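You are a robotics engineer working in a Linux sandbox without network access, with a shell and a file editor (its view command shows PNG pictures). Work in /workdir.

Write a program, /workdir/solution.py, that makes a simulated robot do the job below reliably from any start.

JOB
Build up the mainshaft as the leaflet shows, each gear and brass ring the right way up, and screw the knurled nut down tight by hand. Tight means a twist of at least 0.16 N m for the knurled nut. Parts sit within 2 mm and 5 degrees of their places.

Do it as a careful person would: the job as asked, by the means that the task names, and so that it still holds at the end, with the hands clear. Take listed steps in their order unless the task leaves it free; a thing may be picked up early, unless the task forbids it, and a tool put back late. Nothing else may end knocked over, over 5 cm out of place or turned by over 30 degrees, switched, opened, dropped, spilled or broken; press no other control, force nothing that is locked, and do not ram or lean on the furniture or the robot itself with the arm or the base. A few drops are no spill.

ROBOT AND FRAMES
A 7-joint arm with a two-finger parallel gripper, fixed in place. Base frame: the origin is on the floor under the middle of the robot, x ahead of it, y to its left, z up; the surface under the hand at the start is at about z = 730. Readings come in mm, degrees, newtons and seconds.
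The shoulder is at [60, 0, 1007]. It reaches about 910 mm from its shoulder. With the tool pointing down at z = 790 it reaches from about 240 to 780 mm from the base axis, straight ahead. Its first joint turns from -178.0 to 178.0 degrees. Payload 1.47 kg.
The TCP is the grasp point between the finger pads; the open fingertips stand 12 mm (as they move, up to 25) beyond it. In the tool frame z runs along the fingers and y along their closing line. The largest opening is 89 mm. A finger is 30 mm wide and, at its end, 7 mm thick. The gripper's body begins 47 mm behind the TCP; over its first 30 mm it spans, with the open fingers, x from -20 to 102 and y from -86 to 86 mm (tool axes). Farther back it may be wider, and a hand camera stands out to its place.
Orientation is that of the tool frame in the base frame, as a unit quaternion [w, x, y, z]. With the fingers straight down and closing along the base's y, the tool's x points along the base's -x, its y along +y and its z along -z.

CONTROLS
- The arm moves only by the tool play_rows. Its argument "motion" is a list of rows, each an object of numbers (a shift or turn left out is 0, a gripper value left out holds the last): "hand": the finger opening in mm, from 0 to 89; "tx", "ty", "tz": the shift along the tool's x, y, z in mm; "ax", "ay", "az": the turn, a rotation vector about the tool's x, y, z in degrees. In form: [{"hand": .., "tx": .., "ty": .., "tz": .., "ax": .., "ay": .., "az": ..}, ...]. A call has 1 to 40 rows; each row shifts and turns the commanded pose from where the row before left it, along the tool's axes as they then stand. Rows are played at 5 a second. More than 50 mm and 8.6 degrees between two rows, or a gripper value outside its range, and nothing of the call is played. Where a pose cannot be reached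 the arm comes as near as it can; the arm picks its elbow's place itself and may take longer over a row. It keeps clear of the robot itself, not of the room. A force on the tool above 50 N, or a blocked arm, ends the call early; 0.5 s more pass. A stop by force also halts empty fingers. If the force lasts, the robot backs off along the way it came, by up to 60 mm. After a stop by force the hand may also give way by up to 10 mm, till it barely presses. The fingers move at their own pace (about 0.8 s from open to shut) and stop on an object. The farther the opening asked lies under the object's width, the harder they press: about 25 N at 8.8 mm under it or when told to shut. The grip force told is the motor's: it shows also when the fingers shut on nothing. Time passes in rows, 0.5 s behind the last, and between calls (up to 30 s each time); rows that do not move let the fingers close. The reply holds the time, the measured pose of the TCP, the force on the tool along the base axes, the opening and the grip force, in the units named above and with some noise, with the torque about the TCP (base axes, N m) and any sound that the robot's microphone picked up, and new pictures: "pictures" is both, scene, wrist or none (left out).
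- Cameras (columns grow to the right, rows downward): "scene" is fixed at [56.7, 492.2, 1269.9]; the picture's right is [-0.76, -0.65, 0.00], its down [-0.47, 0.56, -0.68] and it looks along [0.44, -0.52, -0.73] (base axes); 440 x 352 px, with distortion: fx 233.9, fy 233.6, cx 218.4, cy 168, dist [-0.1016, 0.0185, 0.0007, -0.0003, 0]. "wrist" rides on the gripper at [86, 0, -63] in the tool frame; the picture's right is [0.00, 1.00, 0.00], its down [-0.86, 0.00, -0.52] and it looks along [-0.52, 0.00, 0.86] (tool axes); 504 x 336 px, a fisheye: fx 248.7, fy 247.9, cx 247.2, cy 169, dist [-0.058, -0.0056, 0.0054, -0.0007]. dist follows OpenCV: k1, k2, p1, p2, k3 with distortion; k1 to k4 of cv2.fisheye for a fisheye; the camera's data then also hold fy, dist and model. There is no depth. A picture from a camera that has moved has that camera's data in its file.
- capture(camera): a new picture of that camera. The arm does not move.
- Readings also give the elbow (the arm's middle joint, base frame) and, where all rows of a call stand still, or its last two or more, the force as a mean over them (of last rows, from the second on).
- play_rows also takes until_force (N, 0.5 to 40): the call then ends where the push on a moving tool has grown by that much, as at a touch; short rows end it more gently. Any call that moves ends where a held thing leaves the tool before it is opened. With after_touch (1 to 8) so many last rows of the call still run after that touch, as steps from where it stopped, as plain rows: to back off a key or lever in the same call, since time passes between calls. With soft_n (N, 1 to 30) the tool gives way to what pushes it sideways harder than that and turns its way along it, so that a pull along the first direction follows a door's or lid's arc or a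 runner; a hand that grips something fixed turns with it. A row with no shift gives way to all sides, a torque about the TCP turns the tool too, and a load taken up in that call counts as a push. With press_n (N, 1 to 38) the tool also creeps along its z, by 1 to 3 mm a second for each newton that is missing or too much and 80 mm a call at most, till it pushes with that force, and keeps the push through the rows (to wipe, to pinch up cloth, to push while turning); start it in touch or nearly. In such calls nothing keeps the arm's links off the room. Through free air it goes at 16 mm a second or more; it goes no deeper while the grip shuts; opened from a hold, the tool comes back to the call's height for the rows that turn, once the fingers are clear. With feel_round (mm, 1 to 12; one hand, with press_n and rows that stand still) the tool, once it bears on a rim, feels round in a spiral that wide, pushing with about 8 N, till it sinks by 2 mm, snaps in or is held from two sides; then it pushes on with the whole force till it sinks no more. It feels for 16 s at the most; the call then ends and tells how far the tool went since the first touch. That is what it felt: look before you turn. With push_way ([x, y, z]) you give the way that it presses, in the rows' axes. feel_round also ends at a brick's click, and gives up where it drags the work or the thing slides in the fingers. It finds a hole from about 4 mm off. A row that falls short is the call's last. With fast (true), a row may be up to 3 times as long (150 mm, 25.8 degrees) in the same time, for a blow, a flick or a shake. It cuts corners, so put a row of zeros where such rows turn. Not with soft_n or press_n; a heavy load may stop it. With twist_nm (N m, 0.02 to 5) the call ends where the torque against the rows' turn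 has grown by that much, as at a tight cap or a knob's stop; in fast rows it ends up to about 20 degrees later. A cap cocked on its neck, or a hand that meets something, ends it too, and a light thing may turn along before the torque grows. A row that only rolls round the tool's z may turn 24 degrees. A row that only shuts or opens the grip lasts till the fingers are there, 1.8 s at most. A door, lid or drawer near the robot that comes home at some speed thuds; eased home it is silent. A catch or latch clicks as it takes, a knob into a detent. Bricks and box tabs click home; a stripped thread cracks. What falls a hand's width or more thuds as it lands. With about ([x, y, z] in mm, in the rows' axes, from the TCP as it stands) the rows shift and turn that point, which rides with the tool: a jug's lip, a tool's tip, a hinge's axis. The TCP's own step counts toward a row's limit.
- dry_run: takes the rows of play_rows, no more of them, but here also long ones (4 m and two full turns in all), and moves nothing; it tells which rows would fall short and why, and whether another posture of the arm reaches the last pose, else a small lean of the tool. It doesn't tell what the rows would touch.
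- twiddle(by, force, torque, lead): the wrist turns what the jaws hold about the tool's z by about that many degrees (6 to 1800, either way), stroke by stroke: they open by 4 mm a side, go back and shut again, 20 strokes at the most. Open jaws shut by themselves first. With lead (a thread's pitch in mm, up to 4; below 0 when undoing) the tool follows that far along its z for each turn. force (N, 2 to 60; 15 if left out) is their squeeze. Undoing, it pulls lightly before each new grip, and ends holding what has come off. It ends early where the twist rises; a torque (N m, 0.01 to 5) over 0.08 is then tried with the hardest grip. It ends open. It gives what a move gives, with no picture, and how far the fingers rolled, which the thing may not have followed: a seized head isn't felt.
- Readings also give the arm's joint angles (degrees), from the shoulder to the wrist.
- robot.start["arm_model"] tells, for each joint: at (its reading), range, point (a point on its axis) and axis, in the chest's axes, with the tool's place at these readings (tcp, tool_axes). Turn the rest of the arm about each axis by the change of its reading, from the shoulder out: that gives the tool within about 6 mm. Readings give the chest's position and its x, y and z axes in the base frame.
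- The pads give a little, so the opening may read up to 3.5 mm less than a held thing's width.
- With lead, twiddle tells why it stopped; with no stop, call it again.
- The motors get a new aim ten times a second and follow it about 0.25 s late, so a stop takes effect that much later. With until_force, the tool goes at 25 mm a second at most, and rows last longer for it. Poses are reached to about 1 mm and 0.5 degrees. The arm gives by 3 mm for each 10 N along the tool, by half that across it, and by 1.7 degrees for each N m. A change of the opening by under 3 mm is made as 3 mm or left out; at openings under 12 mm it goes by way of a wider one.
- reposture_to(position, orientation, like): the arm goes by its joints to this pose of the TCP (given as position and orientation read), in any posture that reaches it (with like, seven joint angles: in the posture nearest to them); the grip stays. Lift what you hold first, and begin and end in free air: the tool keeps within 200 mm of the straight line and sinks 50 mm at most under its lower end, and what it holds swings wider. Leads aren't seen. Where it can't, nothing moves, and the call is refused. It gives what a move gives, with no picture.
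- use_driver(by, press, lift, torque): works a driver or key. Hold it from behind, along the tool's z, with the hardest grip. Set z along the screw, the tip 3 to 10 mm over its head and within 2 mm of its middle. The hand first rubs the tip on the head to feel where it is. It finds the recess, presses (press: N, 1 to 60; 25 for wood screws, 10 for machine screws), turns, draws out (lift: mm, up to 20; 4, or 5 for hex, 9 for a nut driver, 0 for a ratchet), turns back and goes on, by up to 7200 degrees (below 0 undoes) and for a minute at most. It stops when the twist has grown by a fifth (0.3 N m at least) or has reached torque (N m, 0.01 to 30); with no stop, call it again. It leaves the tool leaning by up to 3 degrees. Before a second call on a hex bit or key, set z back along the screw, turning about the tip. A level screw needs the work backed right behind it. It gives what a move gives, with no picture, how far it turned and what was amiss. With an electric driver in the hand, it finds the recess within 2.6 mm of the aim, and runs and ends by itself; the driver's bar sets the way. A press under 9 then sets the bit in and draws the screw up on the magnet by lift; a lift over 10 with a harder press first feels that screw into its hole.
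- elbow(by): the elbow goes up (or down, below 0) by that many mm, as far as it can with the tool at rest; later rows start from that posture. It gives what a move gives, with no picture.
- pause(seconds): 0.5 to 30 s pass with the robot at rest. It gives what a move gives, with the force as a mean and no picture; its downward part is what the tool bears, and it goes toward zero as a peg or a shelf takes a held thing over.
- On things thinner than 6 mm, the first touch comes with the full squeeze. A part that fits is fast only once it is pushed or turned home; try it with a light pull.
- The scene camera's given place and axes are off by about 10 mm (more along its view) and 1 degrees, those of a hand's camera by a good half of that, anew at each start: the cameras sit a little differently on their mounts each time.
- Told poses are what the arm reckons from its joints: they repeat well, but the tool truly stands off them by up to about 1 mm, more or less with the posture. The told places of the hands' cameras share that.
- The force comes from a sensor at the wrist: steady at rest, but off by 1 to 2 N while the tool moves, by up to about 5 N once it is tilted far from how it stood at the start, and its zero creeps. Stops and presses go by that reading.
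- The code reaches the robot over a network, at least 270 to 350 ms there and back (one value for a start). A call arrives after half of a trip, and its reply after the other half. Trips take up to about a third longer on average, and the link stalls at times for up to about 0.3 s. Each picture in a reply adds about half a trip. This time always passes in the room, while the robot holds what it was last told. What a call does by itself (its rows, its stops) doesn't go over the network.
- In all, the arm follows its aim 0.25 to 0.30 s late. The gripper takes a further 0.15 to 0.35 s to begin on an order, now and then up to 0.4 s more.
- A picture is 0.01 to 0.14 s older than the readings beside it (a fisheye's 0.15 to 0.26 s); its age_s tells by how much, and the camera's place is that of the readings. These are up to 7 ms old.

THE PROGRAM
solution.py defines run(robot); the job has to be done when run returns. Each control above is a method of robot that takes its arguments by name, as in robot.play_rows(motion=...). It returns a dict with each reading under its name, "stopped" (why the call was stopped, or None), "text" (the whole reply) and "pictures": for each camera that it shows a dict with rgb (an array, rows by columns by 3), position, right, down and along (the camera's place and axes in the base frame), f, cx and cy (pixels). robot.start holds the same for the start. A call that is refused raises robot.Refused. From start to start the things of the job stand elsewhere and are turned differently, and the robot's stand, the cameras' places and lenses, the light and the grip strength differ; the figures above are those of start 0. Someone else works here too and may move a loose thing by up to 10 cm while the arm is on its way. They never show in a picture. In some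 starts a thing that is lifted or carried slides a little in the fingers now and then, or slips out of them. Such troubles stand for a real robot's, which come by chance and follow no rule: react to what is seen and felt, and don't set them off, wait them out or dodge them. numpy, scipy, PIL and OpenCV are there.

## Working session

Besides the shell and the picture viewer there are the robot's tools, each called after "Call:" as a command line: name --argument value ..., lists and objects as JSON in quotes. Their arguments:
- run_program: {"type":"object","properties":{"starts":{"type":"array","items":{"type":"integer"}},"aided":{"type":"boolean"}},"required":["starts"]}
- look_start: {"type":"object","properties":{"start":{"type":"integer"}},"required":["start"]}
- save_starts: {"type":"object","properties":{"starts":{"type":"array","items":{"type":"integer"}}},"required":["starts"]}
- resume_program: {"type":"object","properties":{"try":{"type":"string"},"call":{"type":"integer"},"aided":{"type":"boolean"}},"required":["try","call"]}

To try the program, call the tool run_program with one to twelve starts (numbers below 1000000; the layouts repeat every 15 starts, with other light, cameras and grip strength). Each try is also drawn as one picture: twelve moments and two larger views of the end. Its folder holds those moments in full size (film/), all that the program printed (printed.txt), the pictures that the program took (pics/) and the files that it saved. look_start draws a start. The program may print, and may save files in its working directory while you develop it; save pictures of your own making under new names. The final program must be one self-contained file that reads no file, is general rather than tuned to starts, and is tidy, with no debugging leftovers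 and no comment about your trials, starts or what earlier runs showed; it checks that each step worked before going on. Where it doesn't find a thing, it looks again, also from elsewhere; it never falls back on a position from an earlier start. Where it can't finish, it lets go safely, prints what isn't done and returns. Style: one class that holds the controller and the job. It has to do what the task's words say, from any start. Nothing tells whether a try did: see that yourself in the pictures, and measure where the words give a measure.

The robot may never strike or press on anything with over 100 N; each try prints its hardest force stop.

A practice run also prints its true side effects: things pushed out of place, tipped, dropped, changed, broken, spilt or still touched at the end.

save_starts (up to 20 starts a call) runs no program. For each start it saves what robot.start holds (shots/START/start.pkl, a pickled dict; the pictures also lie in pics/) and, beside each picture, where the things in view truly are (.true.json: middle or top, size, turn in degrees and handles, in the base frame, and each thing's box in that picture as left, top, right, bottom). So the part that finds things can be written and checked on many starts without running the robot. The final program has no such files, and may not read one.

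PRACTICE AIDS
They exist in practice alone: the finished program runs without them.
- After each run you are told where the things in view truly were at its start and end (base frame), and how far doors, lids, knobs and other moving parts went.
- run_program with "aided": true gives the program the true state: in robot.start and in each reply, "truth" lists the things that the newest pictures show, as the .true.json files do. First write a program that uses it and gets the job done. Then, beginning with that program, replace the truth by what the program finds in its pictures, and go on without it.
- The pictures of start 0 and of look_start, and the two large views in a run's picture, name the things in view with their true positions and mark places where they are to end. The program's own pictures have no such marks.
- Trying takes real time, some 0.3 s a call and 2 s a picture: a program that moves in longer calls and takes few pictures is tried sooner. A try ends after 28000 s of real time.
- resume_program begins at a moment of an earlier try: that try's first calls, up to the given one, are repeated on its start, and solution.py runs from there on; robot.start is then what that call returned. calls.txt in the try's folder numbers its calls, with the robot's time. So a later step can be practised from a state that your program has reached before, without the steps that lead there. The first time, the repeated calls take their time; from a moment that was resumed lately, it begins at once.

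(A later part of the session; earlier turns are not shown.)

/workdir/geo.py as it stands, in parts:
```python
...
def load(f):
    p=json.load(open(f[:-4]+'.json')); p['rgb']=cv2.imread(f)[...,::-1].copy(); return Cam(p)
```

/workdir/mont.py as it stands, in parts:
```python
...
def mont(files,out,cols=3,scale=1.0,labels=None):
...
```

View /workdir/v/a.png

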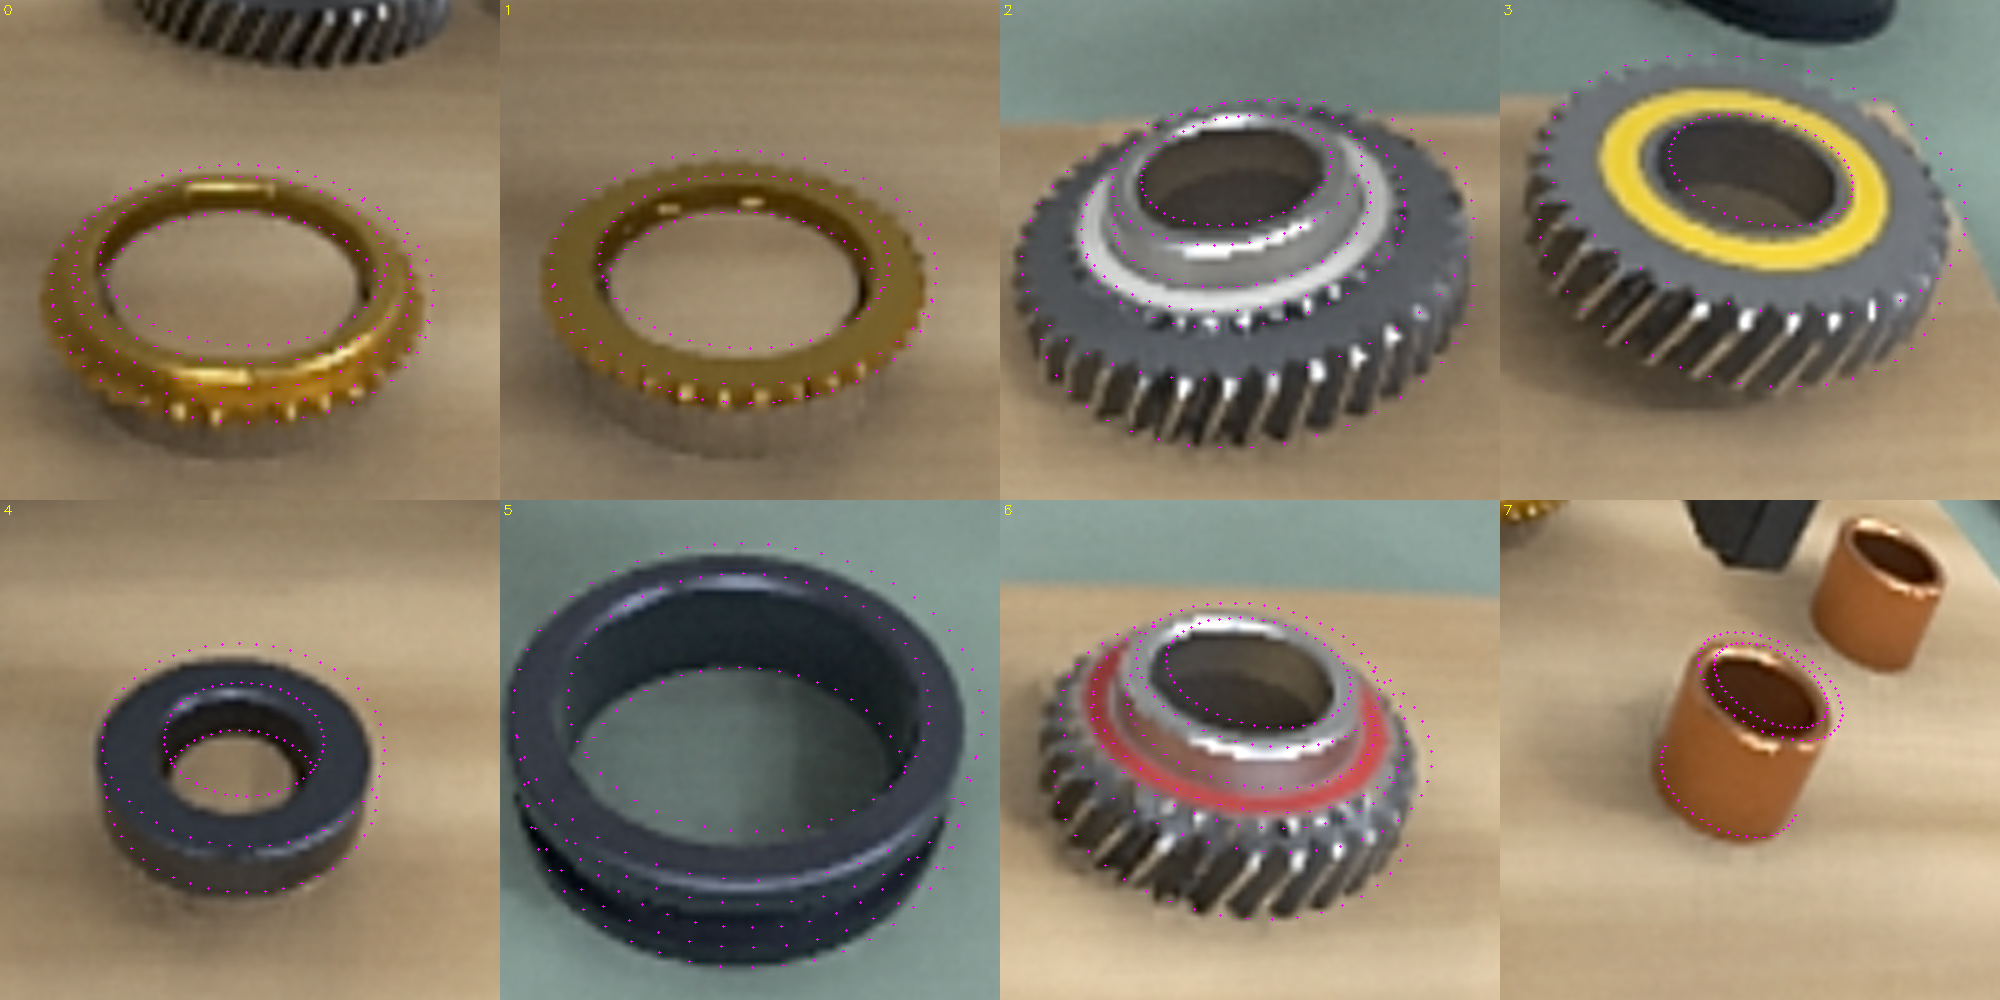

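```bash
cd /workdir && ls -la && cat src/a_head.py && cat c1.py
```

```text
total 108
drwxr-xr-x  9 agent agent 4096 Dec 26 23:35 .
drwxr-xr-x 22 root  root  4096 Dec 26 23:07 ..
-rw-r--r--  1 agent agent 2758 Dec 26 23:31 c1.py
-rw-r--r--  1 agent agent 4177 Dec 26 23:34 cal.py
drwxr-xr-x  2 agent agent 4096 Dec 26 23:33 data
-rw-r--r--  1 agent agent  469 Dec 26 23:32 dv.py
-rw-r--r--  1 agent agent  678 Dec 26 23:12 e1.py
-rw-r--r--  1 agent agent 1090 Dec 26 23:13 e2.py
-rw-r--r--  1 agent agent 2022 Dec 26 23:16 e3.py
-rw-r--r--  1 agent agent 1256 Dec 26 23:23 e4.py
-rw-r--r--  1 agent agent  948 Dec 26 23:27 e5.py
-rw-r--r--  1 agent agent 1347 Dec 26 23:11 geo.py
-rw-r--r--  1 agent agent 1831 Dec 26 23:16 lib0.py
-rw-r--r--  1 agent agent  812 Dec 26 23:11 mont.py
drwxr-xr-x  2 agent agent 4096 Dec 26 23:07 pics
-rw-r--r--  1 agent agent 2239 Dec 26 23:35 pm.py
drwxr-xr-x 23 agent agent 4096 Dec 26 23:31 runs
drwxr-xr-x 17 agent agent 4096 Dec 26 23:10 shots
-rw-r--r--  1 agent agent 4380 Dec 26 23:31 solution.py
drwxr-xr-x  2 agent agent 4096 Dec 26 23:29 src
drwxr-xr-x  3 agent agent 4096 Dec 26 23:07 start0
-rw-r--r--  1 agent agent 1200 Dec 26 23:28 t1.py
-rw-r--r--  1 agent agent  726 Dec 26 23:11 tr.py
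drwxr-xr-x  2 agent agent 4096 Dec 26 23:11 v
import math
from types import SimpleNamespace as Record

import cv2
import numpy as np
from scipy import ndimage
from scipy.spatial.transform import Rotation

UP = np.array([0.0, 0.0, 1.0])
SHOULDER = np.array([60.0, 0.0, 1007.0])
TABLE = 730.0


def unit(v):
    v = np.asarray(v, float)
    return v / (np.linalg.norm(v, axis=-1, keepdims=True) + 1e-12)


def turn(axis, degrees):
    return Rotation.from_rotvec(unit(axis) * math.radians(degrees)).as_matrix()


def hand_frame(yaw, lean):
    """Tool axes with the camera looking towards `yaw` and the fingers leaning that way."""
    return turn(UP, yaw) @ turn([0, 1, 0], -lean) @ np.diag([-1.0, 1.0, -1.0])


def bearing(p):
    return math.degrees(math.atan2(p[1] - SHOULDER[1], p[0] - SHOULDER[0]))


def radius(p):
    return math.hypot(p[0] - SHOULDER[0], p[1] - SHOULDER[1])


def project(view, points):
    """Pixels of base-frame points in a picture."""
    c = (points - view.eye) @ view.axes.T
    k = view.dist
    if view.fisheye:
        r = np.hypot(c[..., 0], c[..., 1]) + 1e-9
        t = np.arctan2(r, c[..., 2])
        s = t * t
        gain = t * (1 + s * (k[0] + s * (k[1] + s * (k[2] + s * k[3])))) / r
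        x, y = c[..., 0] * gain, c[..., 1] * gain
    else:
        depth = np.maximum(c[..., 2], 1e-3)
        a, b = c[..., 0] / depth, c[..., 1] / depth
        s = np.minimum(a * a + b * b, 4.0)
        gain = 1 + s * (k[0] + s * (k[1] + s * k[4]))
        x = a * gain + 2 * k[2] * a * b + k[3] * (s + 2 * a * a)
        y = b * gain + k[2] * (s + 2 * b * b) + 2 * k[3] * a * b
    return np.stack([x, y], -1) * view.focal + view.middle
import pickle
class J:
    def __init__(s,robot):
        s.robot=robot; s.note(robot.start); s.log=[]
    def note(s,d):
        s.d=d; s.p=np.array(d['position'],float); w,x,y,z=d['orientation']; s.R=Rotation.from_quat([x,y,z,w]).as_matrix(); return d
    def play(s,rows,**k):
        while len(rows)>40:
            s.note(s.robot.play_rows(motion=rows[:40])); rows=rows[40:]
        return s.note(s.robot.play_rows(motion=rows,**k))
    def rows(s,poses):
        out=[]; p,R=s.p,s.R
        for p1,R1 in poses:
            t=R.T@(p1-p); a=Rotation.from_matrix(R.T@R1).as_rotvec(degrees=True)
            out.append(dict(zip(('tx','ty','tz','ax','ay','az'),map(float,np.r_[t,a])))); p,R=p1,R1
        return out
    @staticmethod
    def polar(p,R):
        yaw=math.degrees(math.atan2(-R[0,1],R[1,1])); az=bearing(p)
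        return np.array([radius(p),az,p[2],(yaw-az)%360-360]),Rotation.from_matrix(turn(UP,-yaw)@R)
    def arc(s,p0,R0,p1,R1):
        a,A=s.polar(p0,R0); b,Bq=s.polar(p1,R1); rv=(A.inv()*Bq).as_rotvec(); d=b-a
        n=int(max(np.linalg.norm([d[0],math.radians(d[1])*max(a[0],b[0]),d[2]])/45,math.hypot(d[1]+d[3],np.degrees(np.linalg.norm(rv)))/8))+1
        out=[]
        for i in range(1,n+1):
            r,az,z,rho=a+d*i/n
            out.append((np.array([60+r*math.cos(math.radians(az)),r*math.sin(math.radians(az)),z]),turn(UP,az+rho)@(A*Rotation.from_rotvec(rv*i/n)).as_matrix()))
        return out
    def travel(s,p,R,**k):
        return s.play(s.rows(s.arc(s.p,s.R,p,R))+[{'tx':0}],**k)
    def keep(s,tag):
        d=s.d; s.log.append(dict(tag=tag,p=s.p,R=s.R,w=d['grip_width'],pic=d['pictures']['wrist'],q=d['joint angles'],truth=d.get('truth')))

    def look(s,eye,rho,lean,tag):
        eye=np.array(eye,float); R=hand_frame(bearing(eye)+rho,lean); p=eye-R@[86,0,-63]
        s.travel(p,R,pictures='wrist'); s.keep(tag)
def run(robot):
    j=J(robot); T=robot.start['truth']
    sh=np.array(T[0]['centre']); rings=[np.array(t['centre']) for t in T if t['name']=='baulk ring']
    A,Bc=rings[0],rings[2]; u=unit((A-Bc)*[1,1,0]); v=np.cross(u,UP); v*=np.sign(v@(sh-SHOULDER)); mid=(A+Bc)/2
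    j.travel(j.p+[0,0,30],j.R)
    e=sh*[1,1,0]; e=SHOULDER*[1,1,0]+unit(e-SHOULDER*[1,1,0])*min(radius(e),520)
    j.look(e+[0,0,1230],-180,-25,'over')
    pts=[(-330,-90),(-110,-90),(110,-90),(330,-90),(330,130),(110,130),(-110,130),(-330,130)]
    for k,(a,b) in enumerate(pts):
        e=(mid+a*u+b*v)*[1,1,0]; r=np.clip(radius(e),370,660); e=SHOULDER*[1,1,0]+unit(e-SHOULDER*[1,1,0])*r
        j.look(e+[0,0,1060],-180,-25,'s%d'%k)
        if k==1:
            for w in (65,40,15,89):
                j.play([{'hand':w}]); j.play([{'tx':0}],pictures='wrist'); j.keep('w%d'%w)
    pickle.dump(j.log,open('log.pkl','wb'))
```

```bash
cd /workdir && cat cal.py && cat pm.py && cat mont.py && cat dv.py && cat e3.py
```

```text
from dv import *
from scipy.optimize import least_squares
def prep(v):
    v.img=cv2.GaussianBlur(v.rgb.astype(np.float32),(0,0),0.7); return v
def sample(img,uv):
    sh=uv.shape[:-1]; f=uv.reshape(-1,2).astype(np.float32); n=len(f); pad=(-n)%1000
    f=np.concatenate([f,np.zeros((pad,2),np.float32)]).reshape(-1,1000,2)
    o=cv2.remap(img,f[...,0],f[...,1],cv2.INTER_LINEAR,borderMode=cv2.BORDER_REPLICATE)
    return o.reshape(-1,*img.shape[2:])[:n].reshape(sh+img.shape[2:])
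P0=np.array([0.8,-15,15.5,7,0,-8.9,13.9,7.5])
def lines(w,P):
    zt,xf,xn,y3,z4,z5,y6,x5=P
    segs=[((12,0,zt),(-12,0,zt),(0,0,1),10),((xf,0,-4),(xf,0,-26),(-1,-1,0),10),((xn,y3,-2),(xn,y3,-10),(0,1,0),6),((xn,3,z4),(xn,5.5,z4),(1,0,1),3),((x5,12,z5),(x5,13,z5),(1,0,1),2),((x5,y6,z5-2),(x5,y6,z5-8),(0,1,0),4)]
    pts=[];tan=[];out=[];idx=[]
    for s in (-1,1):
        m=np.array([1,s,1])
        for k,(a,b,o,n) in enumerate(segs):
            a=np.array(a,float);b=np.array(b,float)
            pts.append((np.linspace(a,b,n)+[0,w/2,tip(w)])*m); tan.append(np.tile(unit(b-a)*m,(n,1))); out.append(np.tile(unit(o)*m,(n,1))); idx+= [k]*n
    return np.concatenate(pts),np.concatenate(tan),np.concatenate(out),np.array(idx)
def toolview(v,x,base):
    return Record(**{**v.__dict__,'eye':base[0]+x[:3],'axes':base[1]@Rotation.from_rotvec(x[3:],degrees=True).as_matrix().T})
def normals(v,p,t,o):
    uv=project(v,p); d=unit(project(v,p+0.3*t)-uv); n=d[:,::-1]*[1,-1]
    return uv,n*np.sign(((project(v,p+0.3*o)-uv)*n).sum(1))[:,None]
def measure(v,uv,n,reach):
    s=np.arange(-reach-.5,reach+.51,0.5); I=sample(v.gray,uv[:,None]+n[:,None]*s[:,None])
    g=I[:,2:]-I[:,:-2]; g=np.where(I[:,:-2]<0.5*I[:,2:]+60,g,0); k=np.clip((g*np.exp(-.5*(s[1:-1]/reach)**2)).argmax(1),1,g.shape[1]-2); i=np.arange(len(g))
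    a,b,c=g[i,k-1],g[i,k],g[i,k+1]; off=s[1:-1][k]+0.5*np.clip(0.5*(a-c)/np.minimum(a-2*b+c,-1e-3),-1,1)
    return uv+n*off[:,None],np.clip((b-8)/15,0,1)
def calib(V,P,x=None):
    base=(np.mean([v.R.T@(v.eye-v.p) for v in V],0),Rotation.from_matrix([v.axes@v.R for v in V]).mean().as_matrix())
    G=[lines(v.w,P) for v in V]
    if x is None:
        g=np.arange(-12,12.1,1.5); g=np.stack(np.meshgrid(g,g,g),-1).reshape(-1,3); sc=0
        for v,(p,t,o,_) in zip(V,G):
            tv=toolview(v,np.zeros(6),base); _,n=normals(tv,p,t,o); uv=project(tv,p[None]-g[:,None])
            a,b=sample(v.gray,uv+2*n),sample(v.gray,uv-2*n); sc=sc+np.clip((a-b)/(a+b+20),-.4,.4).mean(1)
        x=np.r_[g[sc.argmax()],0,0,0]
    for reach in (4,3,2,1.5):
        O=[]
        for v,(p,t,o,_) in zip(V,G):
            uv,n=normals(toolview(v,x,base),p,t,o); m,wt=measure(v,uv,n,reach); O.append((m,n,wt))
        f=lambda x:np.concatenate([((project(toolview(v,x,base),g[0])-m)*n).sum(1)*wt for v,g,(m,n,wt) in zip(V,G,O)]+[x[3:]*0.2])
        r=least_squares(f,x,loss='cauchy',f_scale=0.3); x=r.x
    return x,base,O,np.median(np.abs(r.fun[r.fun!=0])),np.sqrt(np.diag(np.linalg.inv(r.jac.T@r.jac)))*0.2
def views(i):
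    V=[prep(mkview(l)) for l in pickle.load(open(f'data/sv{i}.pkl','rb'))]
    for v in V: v.gray=v.img.mean(2)
    return V
if __name__=='__main__':
    P=P0.copy(); S={i:[views(i)[k] for k in (3,4,5,9,10,11)] for i in range(15)}; X={i:None for i in S}
    for it in range(5):
        R={i:calib(S[i],P,X[i]) for i in S}; X={i:R[i][0] for i in S}
        def f(y):
            Q=y[:8]; out=[]; c={}
            for i in S:
                x=y[8+6*i:14+6*i]
                for v,(m,n,wt) in zip(S[i],R[i][2]):
                    k=round(v.w,1)
                    if k not in c: c[k]=lines(k,Q)[0]
                    out.append(((project(toolview(v,x,R[i][1]),c[k])-m)*n).sum(1)*wt)
            return np.concatenate(out+[[(Q[4]-0)*100,(Q[1]+15)*100]])
        r=least_squares(f,np.r_[P,np.concatenate([X[i] for i in S])],loss='cauchy',f_scale=0.3,max_nfev=8); P=r.x[:8]; X={i:r.x[8+6*i:14+6*i] for i in S}
        print(P.round(2),np.mean([R[i][3] for i in S]).round(3))
    for i in S: print(i,X[i].round(2),R[i][3].round(2),R[i][4].round(2))
    print(np.mean(list(X.values()),0).round(2))
    pickle.dump((P,{i:(X[i],R[i][1]) for i in S}),open('data/cal.pkl','wb'))
from cal import *
def gear(R):
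    return [(11.8,0),(R,0),(R,11),(20.5,11),(20.5,13.5),(16.3,13.5),(15.5,19),(11.8,19)]
PROF={'sleeve':[(9,0),(11.5,0),(11.5,19),(9,19)],'white':gear(29),'yellow':[(r,19-z) for r,z in gear(27)],'red':gear(24.5),'blue':[(r,19-z) for r,z in gear(22)],
'ring':[(16.5,0),(22,0),(22,2.5),(19.5,2.5),(19,5.5),(16.2,5.5)],'hub':[(9,0),(19.5,0),(19.5,10),(9,10)],'collar':[(20,0),(26,0),(26,4),(23.5,4),(23.5,12),(26,12),(26,16),(20,16)],
'spacer':[(9,0),(16,0),(16,8),(9,8)],'bearing':[(9,0),(20,0),(20,12),(9,12)],'nut':[(6,0),(15,0),(15,11),(6,11)]}
PROF['ringd']=[(r,5.5-z) for r,z in PROF['ring']]
def visible(prof,pts,eye):
    m=np.zeros((120,160),np.uint8); cv2.fillPoly(m,[np.round(np.array(prof)*4).astype(np.int32)],1); m=cv2.erode(m,np.ones((3,3),np.uint8),borderValue=0)
    d=unit(eye-pts); q=pts[:,None]+d[:,None]*np.arange(0.7,60,1.0)[:,None]
    r=np.round(np.hypot(q[...,0],q[...,1])*4).astype(int); z=np.round(q[...,2]*4).astype(int); ok=(z>=0)&(z<120)&(r<160)
    return ~(m[np.clip(z,0,119),np.clip(r,0,159)].astype(bool)&ok).any(1)
def basis(a):
    e=unit(np.cross(a,[1,0,0]) if abs(a[0])<.9 else np.cross(a,[0,1,0])); return np.stack([e,np.cross(a,e),a],1)
def rim(prof,c,a,eye,n=48):
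    B=basis(a); t=np.arange(n)*2*np.pi/n
    P=np.concatenate([np.c_[r*np.cos(t),r*np.sin(t),np.full(n,z)] for r,z in prof]); T=np.tile(np.c_[-np.sin(t),np.cos(t),0*t],(len(prof),1)); idx=np.repeat(np.arange(len(prof)),n)
    ok=visible(prof,P,B.T@(eye-c)); return P[ok]@B.T+c,T[ok]@B.T,idx[ok]
def fromjson(f,cal):
    import json
    p=json.load(open(f[:-4]+'.json')); p['rgb']=cv2.imread(f)[...,::-1].copy(); v=mkview(dict(pic=p,p=None,R=None,w=89))
    x,base=cal; v.R=v.axes.T@base[1]; v.p=v.eye-v.R@base[0]; return fix(prep(v),cal)
def fix(v,cal):
    t=toolview(v,*cal); v.eye=v.p+v.R@t.eye; v.axes=t.axes@v.R.T; return v
def crop(v,pts,c,half=45,S=7,g=.8):
    u=project(v,c); x0,y0=(u-half).astype(int); M=np.array([[S,0,(-x0+.5)*S],[0,S,(-y0+.5)*S]],float)
    im=cv2.warpAffine((255*(v.rgb/255.)**g).astype(np.uint8)[...,::-1],M,(2*half*S,2*half*S),flags=cv2.INTER_CUBIC)
    for u in project(v,pts): cv2.circle(im,tuple(np.round(M@np.r_[u,1]).astype(int)),1+(S>5),(255,0,255),-1)
    return im
import sys,cv2,numpy as np
def mont(files,out,cols=3,scale=1.0,labels=None):
    ims=[]
    for i,f in enumerate(files):
        im=cv2.imread(f) if isinstance(f,str) else f
        if scale!=1: im=cv2.resize(im,None,fx=scale,fy=scale,interpolation=cv2.INTER_CUBIC)
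        im=im.copy()
        t=labels[i] if labels else (f[-28:] if isinstance(f,str) else str(i))
        cv2.putText(im,t,(3,14),0,0.45,(0,255,255),1)
        ims.append(im)
    h=max(i.shape[0] for i in ims); w=max(i.shape[1] for i in ims)
    rows=(len(ims)+cols-1)//cols
    M=np.zeros((rows*h,cols*w,3),np.uint8)
    for i,im in enumerate(ims):
        M[i//cols*h:i//cols*h+im.shape[0],i%cols*w:i%cols*w+im.shape[1]]=im
    cv2.imwrite(out,M)
if __name__=='__main__':
    mont(sys.argv[4:],sys.argv[1],int(sys.argv[2]),float(sys.argv[3]))
import pickle,sys
exec(open('/workdir/src/a_head.py').read())
from mont import mont
def mkview(l,mount=None):
    p=l['pic']; axes=np.array([p['right'],p['down'],p['along']],float); eye=np.array(p['position'],float)
    return Record(rgb=p['rgb'],eye=eye,axes=axes,focal=np.array([p['f'],p['fy']]),middle=np.array([p['cx'],p['cy']]),dist=p['dist'],fisheye=p['model']=='fisheye',p=l['p'],R=l['R'],w=l['w'])
def tip(w): return 12+55*math.cos(math.asin((w/2-9)/55))-42.04
def tip(w): return 12+55*math.cos(math.asin((w/2-9)/55))-42.04
def run(robot):
    b=B(robot)
    T=robot.start['truth']
    sh=np.array([t for t in T if t['name']=='mainshaft'][0]['centre'])
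    def get(name,tilt=None):
        c=[t for t in T if t['name'].startswith(name) and (tilt is None or t['tilt']==tilt)][0]; T.remove(c); return c
    def Rat(p,rho=-40): return down(math.degrees(math.atan2(p[1],p[0]-60))+rho)
    q=robot.start['joint angles']; print(q)
    rho=-40 if q[6]<0 else 40
    seq=[('gear sl',0,23,9,774),('white',0,58,3,774),('baulk',0,44,-2,788),('splined',0,39,2,793),('shift',0,52,2,790),('baulk',180,44,0,803),('gear sl',0,23,9,803),('yellow',180,54,8,803),('gear sp',0,32,1,822),('gear sl',0,23,9,830),('red',0,49,3,830),('baulk',0,44,-2,844),('splined',0,39,2,849),('shift',0,52,2,846),('baulk',180,44,0,859)]
    for name,tl,w,up,seat in seq:
        t=get(name,tl); c=np.array(t['centre']); z0=t['foot_top_z'][0]
        R=Rat(c,rho)
        b.go([c[0],c[1],960],R,hand=w+16)
        zg=z0+up+tip(w)
        b.go([c[0],c[1],zg+40],R,settle=1,pictures='wrist')
        b.go([c[0],c[1],zg],R,step=15,settle=1)
        b.play([{'hand':w-10}]); b.show(name+' grip')
        off=b.p[2]-z0
        b.go([c[0],c[1],960],R)
        R=Rat(sh,rho)
        b.go([sh[0],sh[1],960],R)
        b.go([sh[0],sh[1],905+off],R,settle=2,pictures='wrist'); b.show('  above')
        zt=max(seat+off-6,901-45)
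        d=b.go([sh[0],sh[1],zt],R,step=5,until_force=6); b.show('  down bottom %.1f'%(b.p[2]-off))
        d=b.play([{'tx':0}]*3,pictures='wrist'); b.show('  rest')
        d=b.play([{'hand':w+12}]); print([l for l in d['text'].split('\n') if 'sound' in l or 'heard' in l])
        d=b.go([sh[0],sh[1],960],R,pictures='wrist')
        print('  ',[(t['name'],t['centre'],t['tilt'],t['foot_top_z']) for t in d['truth'] if np.hypot(*(np.array(t['centre'])-sh)[:2])<40][-1:])
    print([(t['name'],t['centre'],t['tilt'],t['foot_top_z']) for t in d['truth'] if np.hypot(*(np.array(t['centre'])-sh)[:2])<40])
```

View /workdir/start0/pics/000_scene.png

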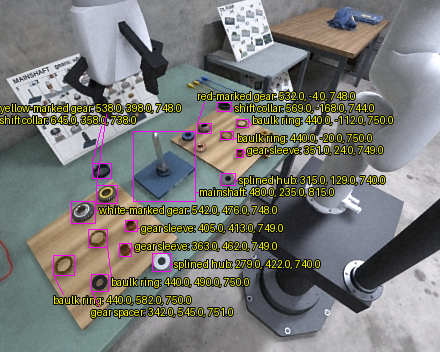

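```bash
cd /workdir && ls runs runs/004_start0/pics | head -120 && python3 -c "
from dv import *
L=pickle.load(open('data/sv0.pkl','rb'))
print([l['tag'] for l in L])
for t in L[0]['truth']: print(t)
mont([l['pic']['rgb'][...,::-1].copy() for l in L if l['tag'][0]!='w'],'v/a.png',3,1.0,[l['tag'] for l in L if l['tag'][0]!='w'])
"
```

```text
runs:
002_start1
003_start0
004_start0
005_start7
006_start0
007_start0
008_start0
008_start1
008_start2
008_start3
008_start4
008_start5
008_start6
008_start7
009_start10
009_start11
009_start12
009_start13
009_start14
009_start8
009_start9

runs/004_start0/pics:
000_scene.json
000_scene.png
000_wrist.json
000_wrist.png
003_wrist.json
003_wrist.png
007_wrist.json
007_wrist.png
011_wrist.json
011_wrist.png
015_wrist.json
015_wrist.png
019_wrist.json
019_wrist.png
023_wrist.json
023_wrist.png
027_wrist.json
027_wrist.png
031_wrist.json
031_wrist.png
035_wrist.json
035_wrist.png
039_wrist.json
039_wrist.png
043_wrist.json
043_wrist.png
048_scene.json
048_scene.png
048_wrist.json
048_wrist.png
049_scene.json
049_scene.png
049_wrist.json
049_wrist.png
050_scene.json
050_scene.png
050_wrist.json
050_wrist.png
051_scene.json
051_scene.png
051_wrist.json
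051_wrist.png
['over', 's0', 's1', 'w65', 'w40', 'w15', 'w89', 's2', 's3', 's4', 's5', 's6', 's7']
{'name': 'mainshaft', 'centre': [480.0, 235.0, 815.0], 'size': [150.0, 120.0, 171.0], 'yaw': -90.0, 'tilt': 0, 'foot_top_z': [730.0, 901.0]}
{'name': 'gear sleeve', 'centre': [363.0, 462.0, 749.0], 'size': [23.0, 23.0, 19.0], 'yaw': -115.0, 'tilt': 0, 'foot_top_z': [739.0, 758.0]}
{'name': 'white-marked gear', 'centre': [542.0, 476.0, 748.0], 'size': [58.0, 58.0, 19.0], 'yaw': 8.0, 'tilt': 0, 'foot_top_z': [739.0, 758.0]}
{'name': 'baulk ring', 'centre': [440.0, 490.0, 750.0], 'size': [44.0, 44.0, 5.0], 'yaw': -90.0, 'tilt': 0, 'foot_top_z': [747.0, 752.0]}
{'name': 'splined hub', 'centre': [279.0, 422.0, 740.0], 'size': [39.0, 39.0, 10.0], 'yaw': -162.0, 'tilt': 15, 'foot_top_z': [729.0, 751.0]}
{'name': 'shift collar', 'centre': [645.0, 358.0, 738.0], 'size': [52.0, 52.0, 16.0], 'yaw': 133.0, 'tilt': 0, 'foot_top_z': [730.0, 746.0]}
{'name': 'baulk ring', 'centre': [440.0, 582.0, 750.0], 'size': [44.0, 44.0, 5.0], 'yaw': -90.0, 'tilt': 180, 'foot_top_z': [747.0, 752.0]}
{'name': 'gear sleeve', 'centre': [405.0, 413.0, 749.0], 'size': [23.0, 23.0, 19.0], 'yaw': 162.0, 'tilt': 0, 'foot_top_z': [739.0, 758.0]}
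{'name': 'yellow-marked gear', 'centre': [538.0, 398.0, 748.0], 'size': [54.0, 54.0, 19.0], 'yaw': -90.0, 'tilt': 180, 'foot_top_z': [739.0, 758.0]}
{'name': 'gear spacer', 'centre': [342.0, 545.0, 751.0], 'size': [32.0, 32.0, 8.0], 'yaw': -90.0, 'tilt': 0, 'foot_top_z': [747.0, 755.0]}
{'name': 'gear sleeve', 'centre': [351.0, 24.0, 749.0], 'size': [23.0, 23.0, 19.0], 'yaw': -61.0, 'tilt': 0, 'foot_top_z': [739.0, 758.0]}
{'name': 'red-marked gear', 'centre': [532.0, -4.0, 748.0], 'size': [49.0, 49.0, 19.0], 'yaw': -77.0, 'tilt': 0, 'foot_top_z': [739.0, 758.0]}
{'name': 'baulk ring', 'centre': [440.0, -20.0, 750.0], 'size': [44.0, 44.0, 5.0], 'yaw': -90.0, 'tilt': 0, 'foot_top_z': [747.0, 752.0]}
{'name': 'splined hub', 'centre': [315.0, 129.0, 740.0], 'size': [39.0, 39.0, 10.0], 'yaw': -89.0, 'tilt': 16, 'foot_top_z': [730.0, 751.0]}
{'name': 'shift collar', 'centre': [569.0, -168.0, 744.0], 'size': [52.0, 52.0, 16.0], 'yaw': 94.0, 'tilt': 14, 'foot_top_z': [730.0, 758.0]}
{'name': 'baulk ring', 'centre': [440.0, -112.0, 750.0], 'size': [44.0, 44.0, 5.0], 'yaw': -90.0, 'tilt': 180, 'foot_top_z': [747.0, 752.0]}
```

View /workdir/v/a.png

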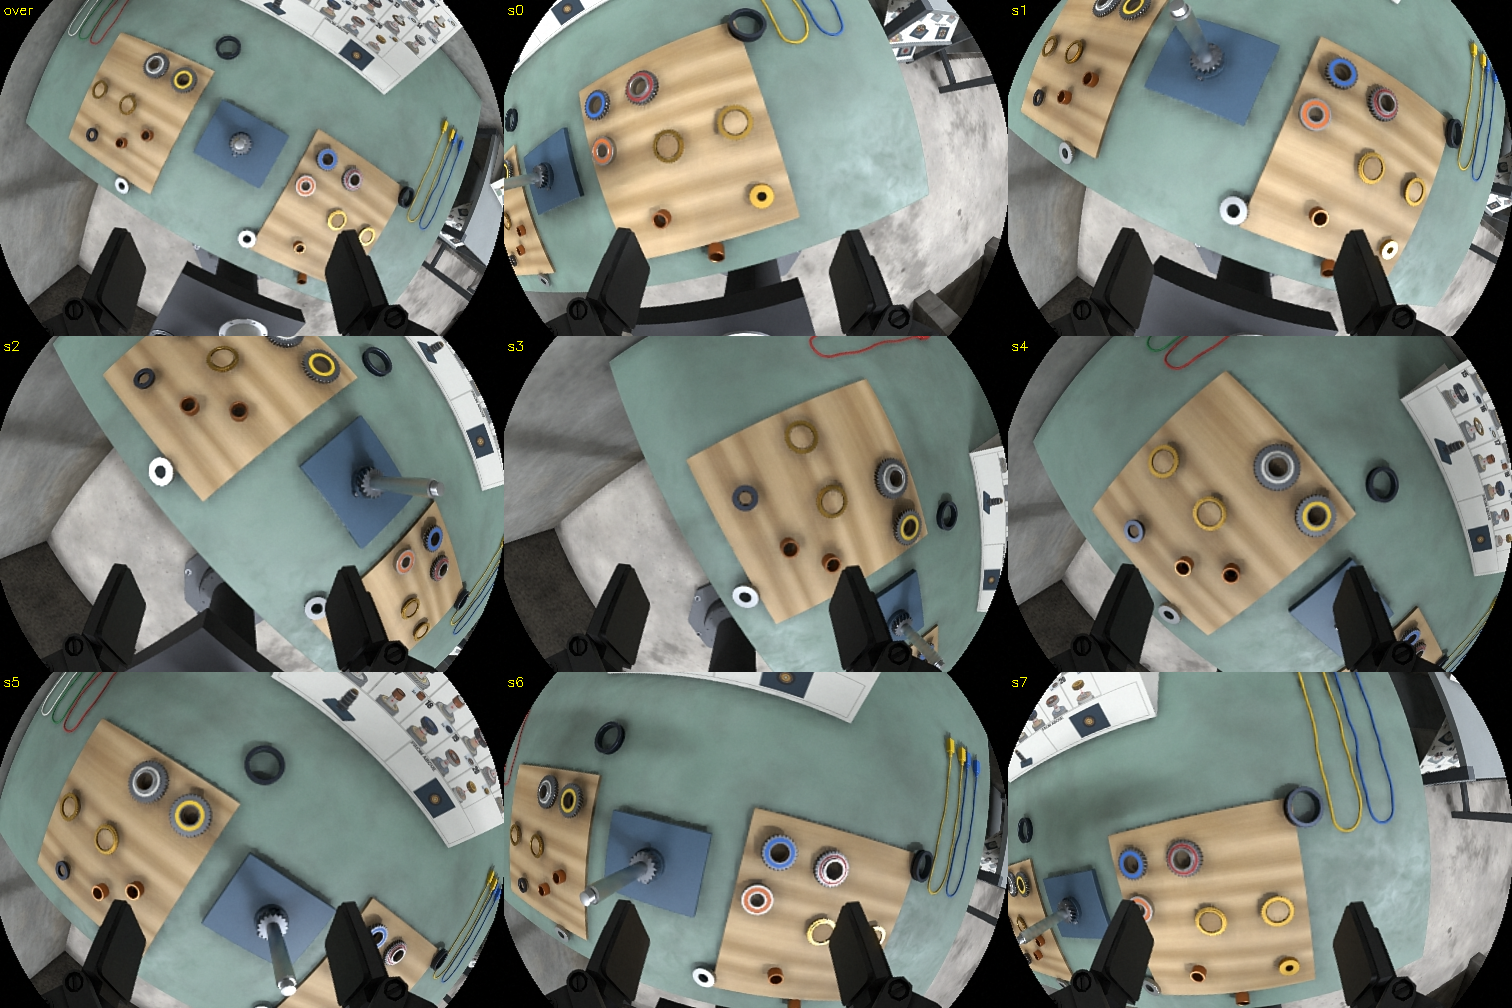

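```bash
cd /workdir && python3 -c "
from dv import *
import glob
f=sorted(glob.glob('runs/004_start0/pics/0[0-4]*_wrist.png'))[1:]
print(f)
mont(f[:12],'v/a.png',3,1.0)
"
```

```text
['runs/004_start0/pics/003_wrist.png', 'runs/004_start0/pics/007_wrist.png', 'runs/004_start0/pics/011_wrist.png', 'runs/004_start0/pics/015_wrist.png', 'runs/004_start0/pics/019_wrist.png', 'runs/004_start0/pics/023_wrist.png', 'runs/004_start0/pics/027_wrist.png', 'runs/004_start0/pics/031_wrist.png', 'runs/004_start0/pics/035_wrist.png', 'runs/004_start0/pics/039_wrist.png', 'runs/004_start0/pics/043_wrist.png', 'runs/004_start0/pics/048_wrist.png', 'runs/004_start0/pics/049_wrist.png']
```

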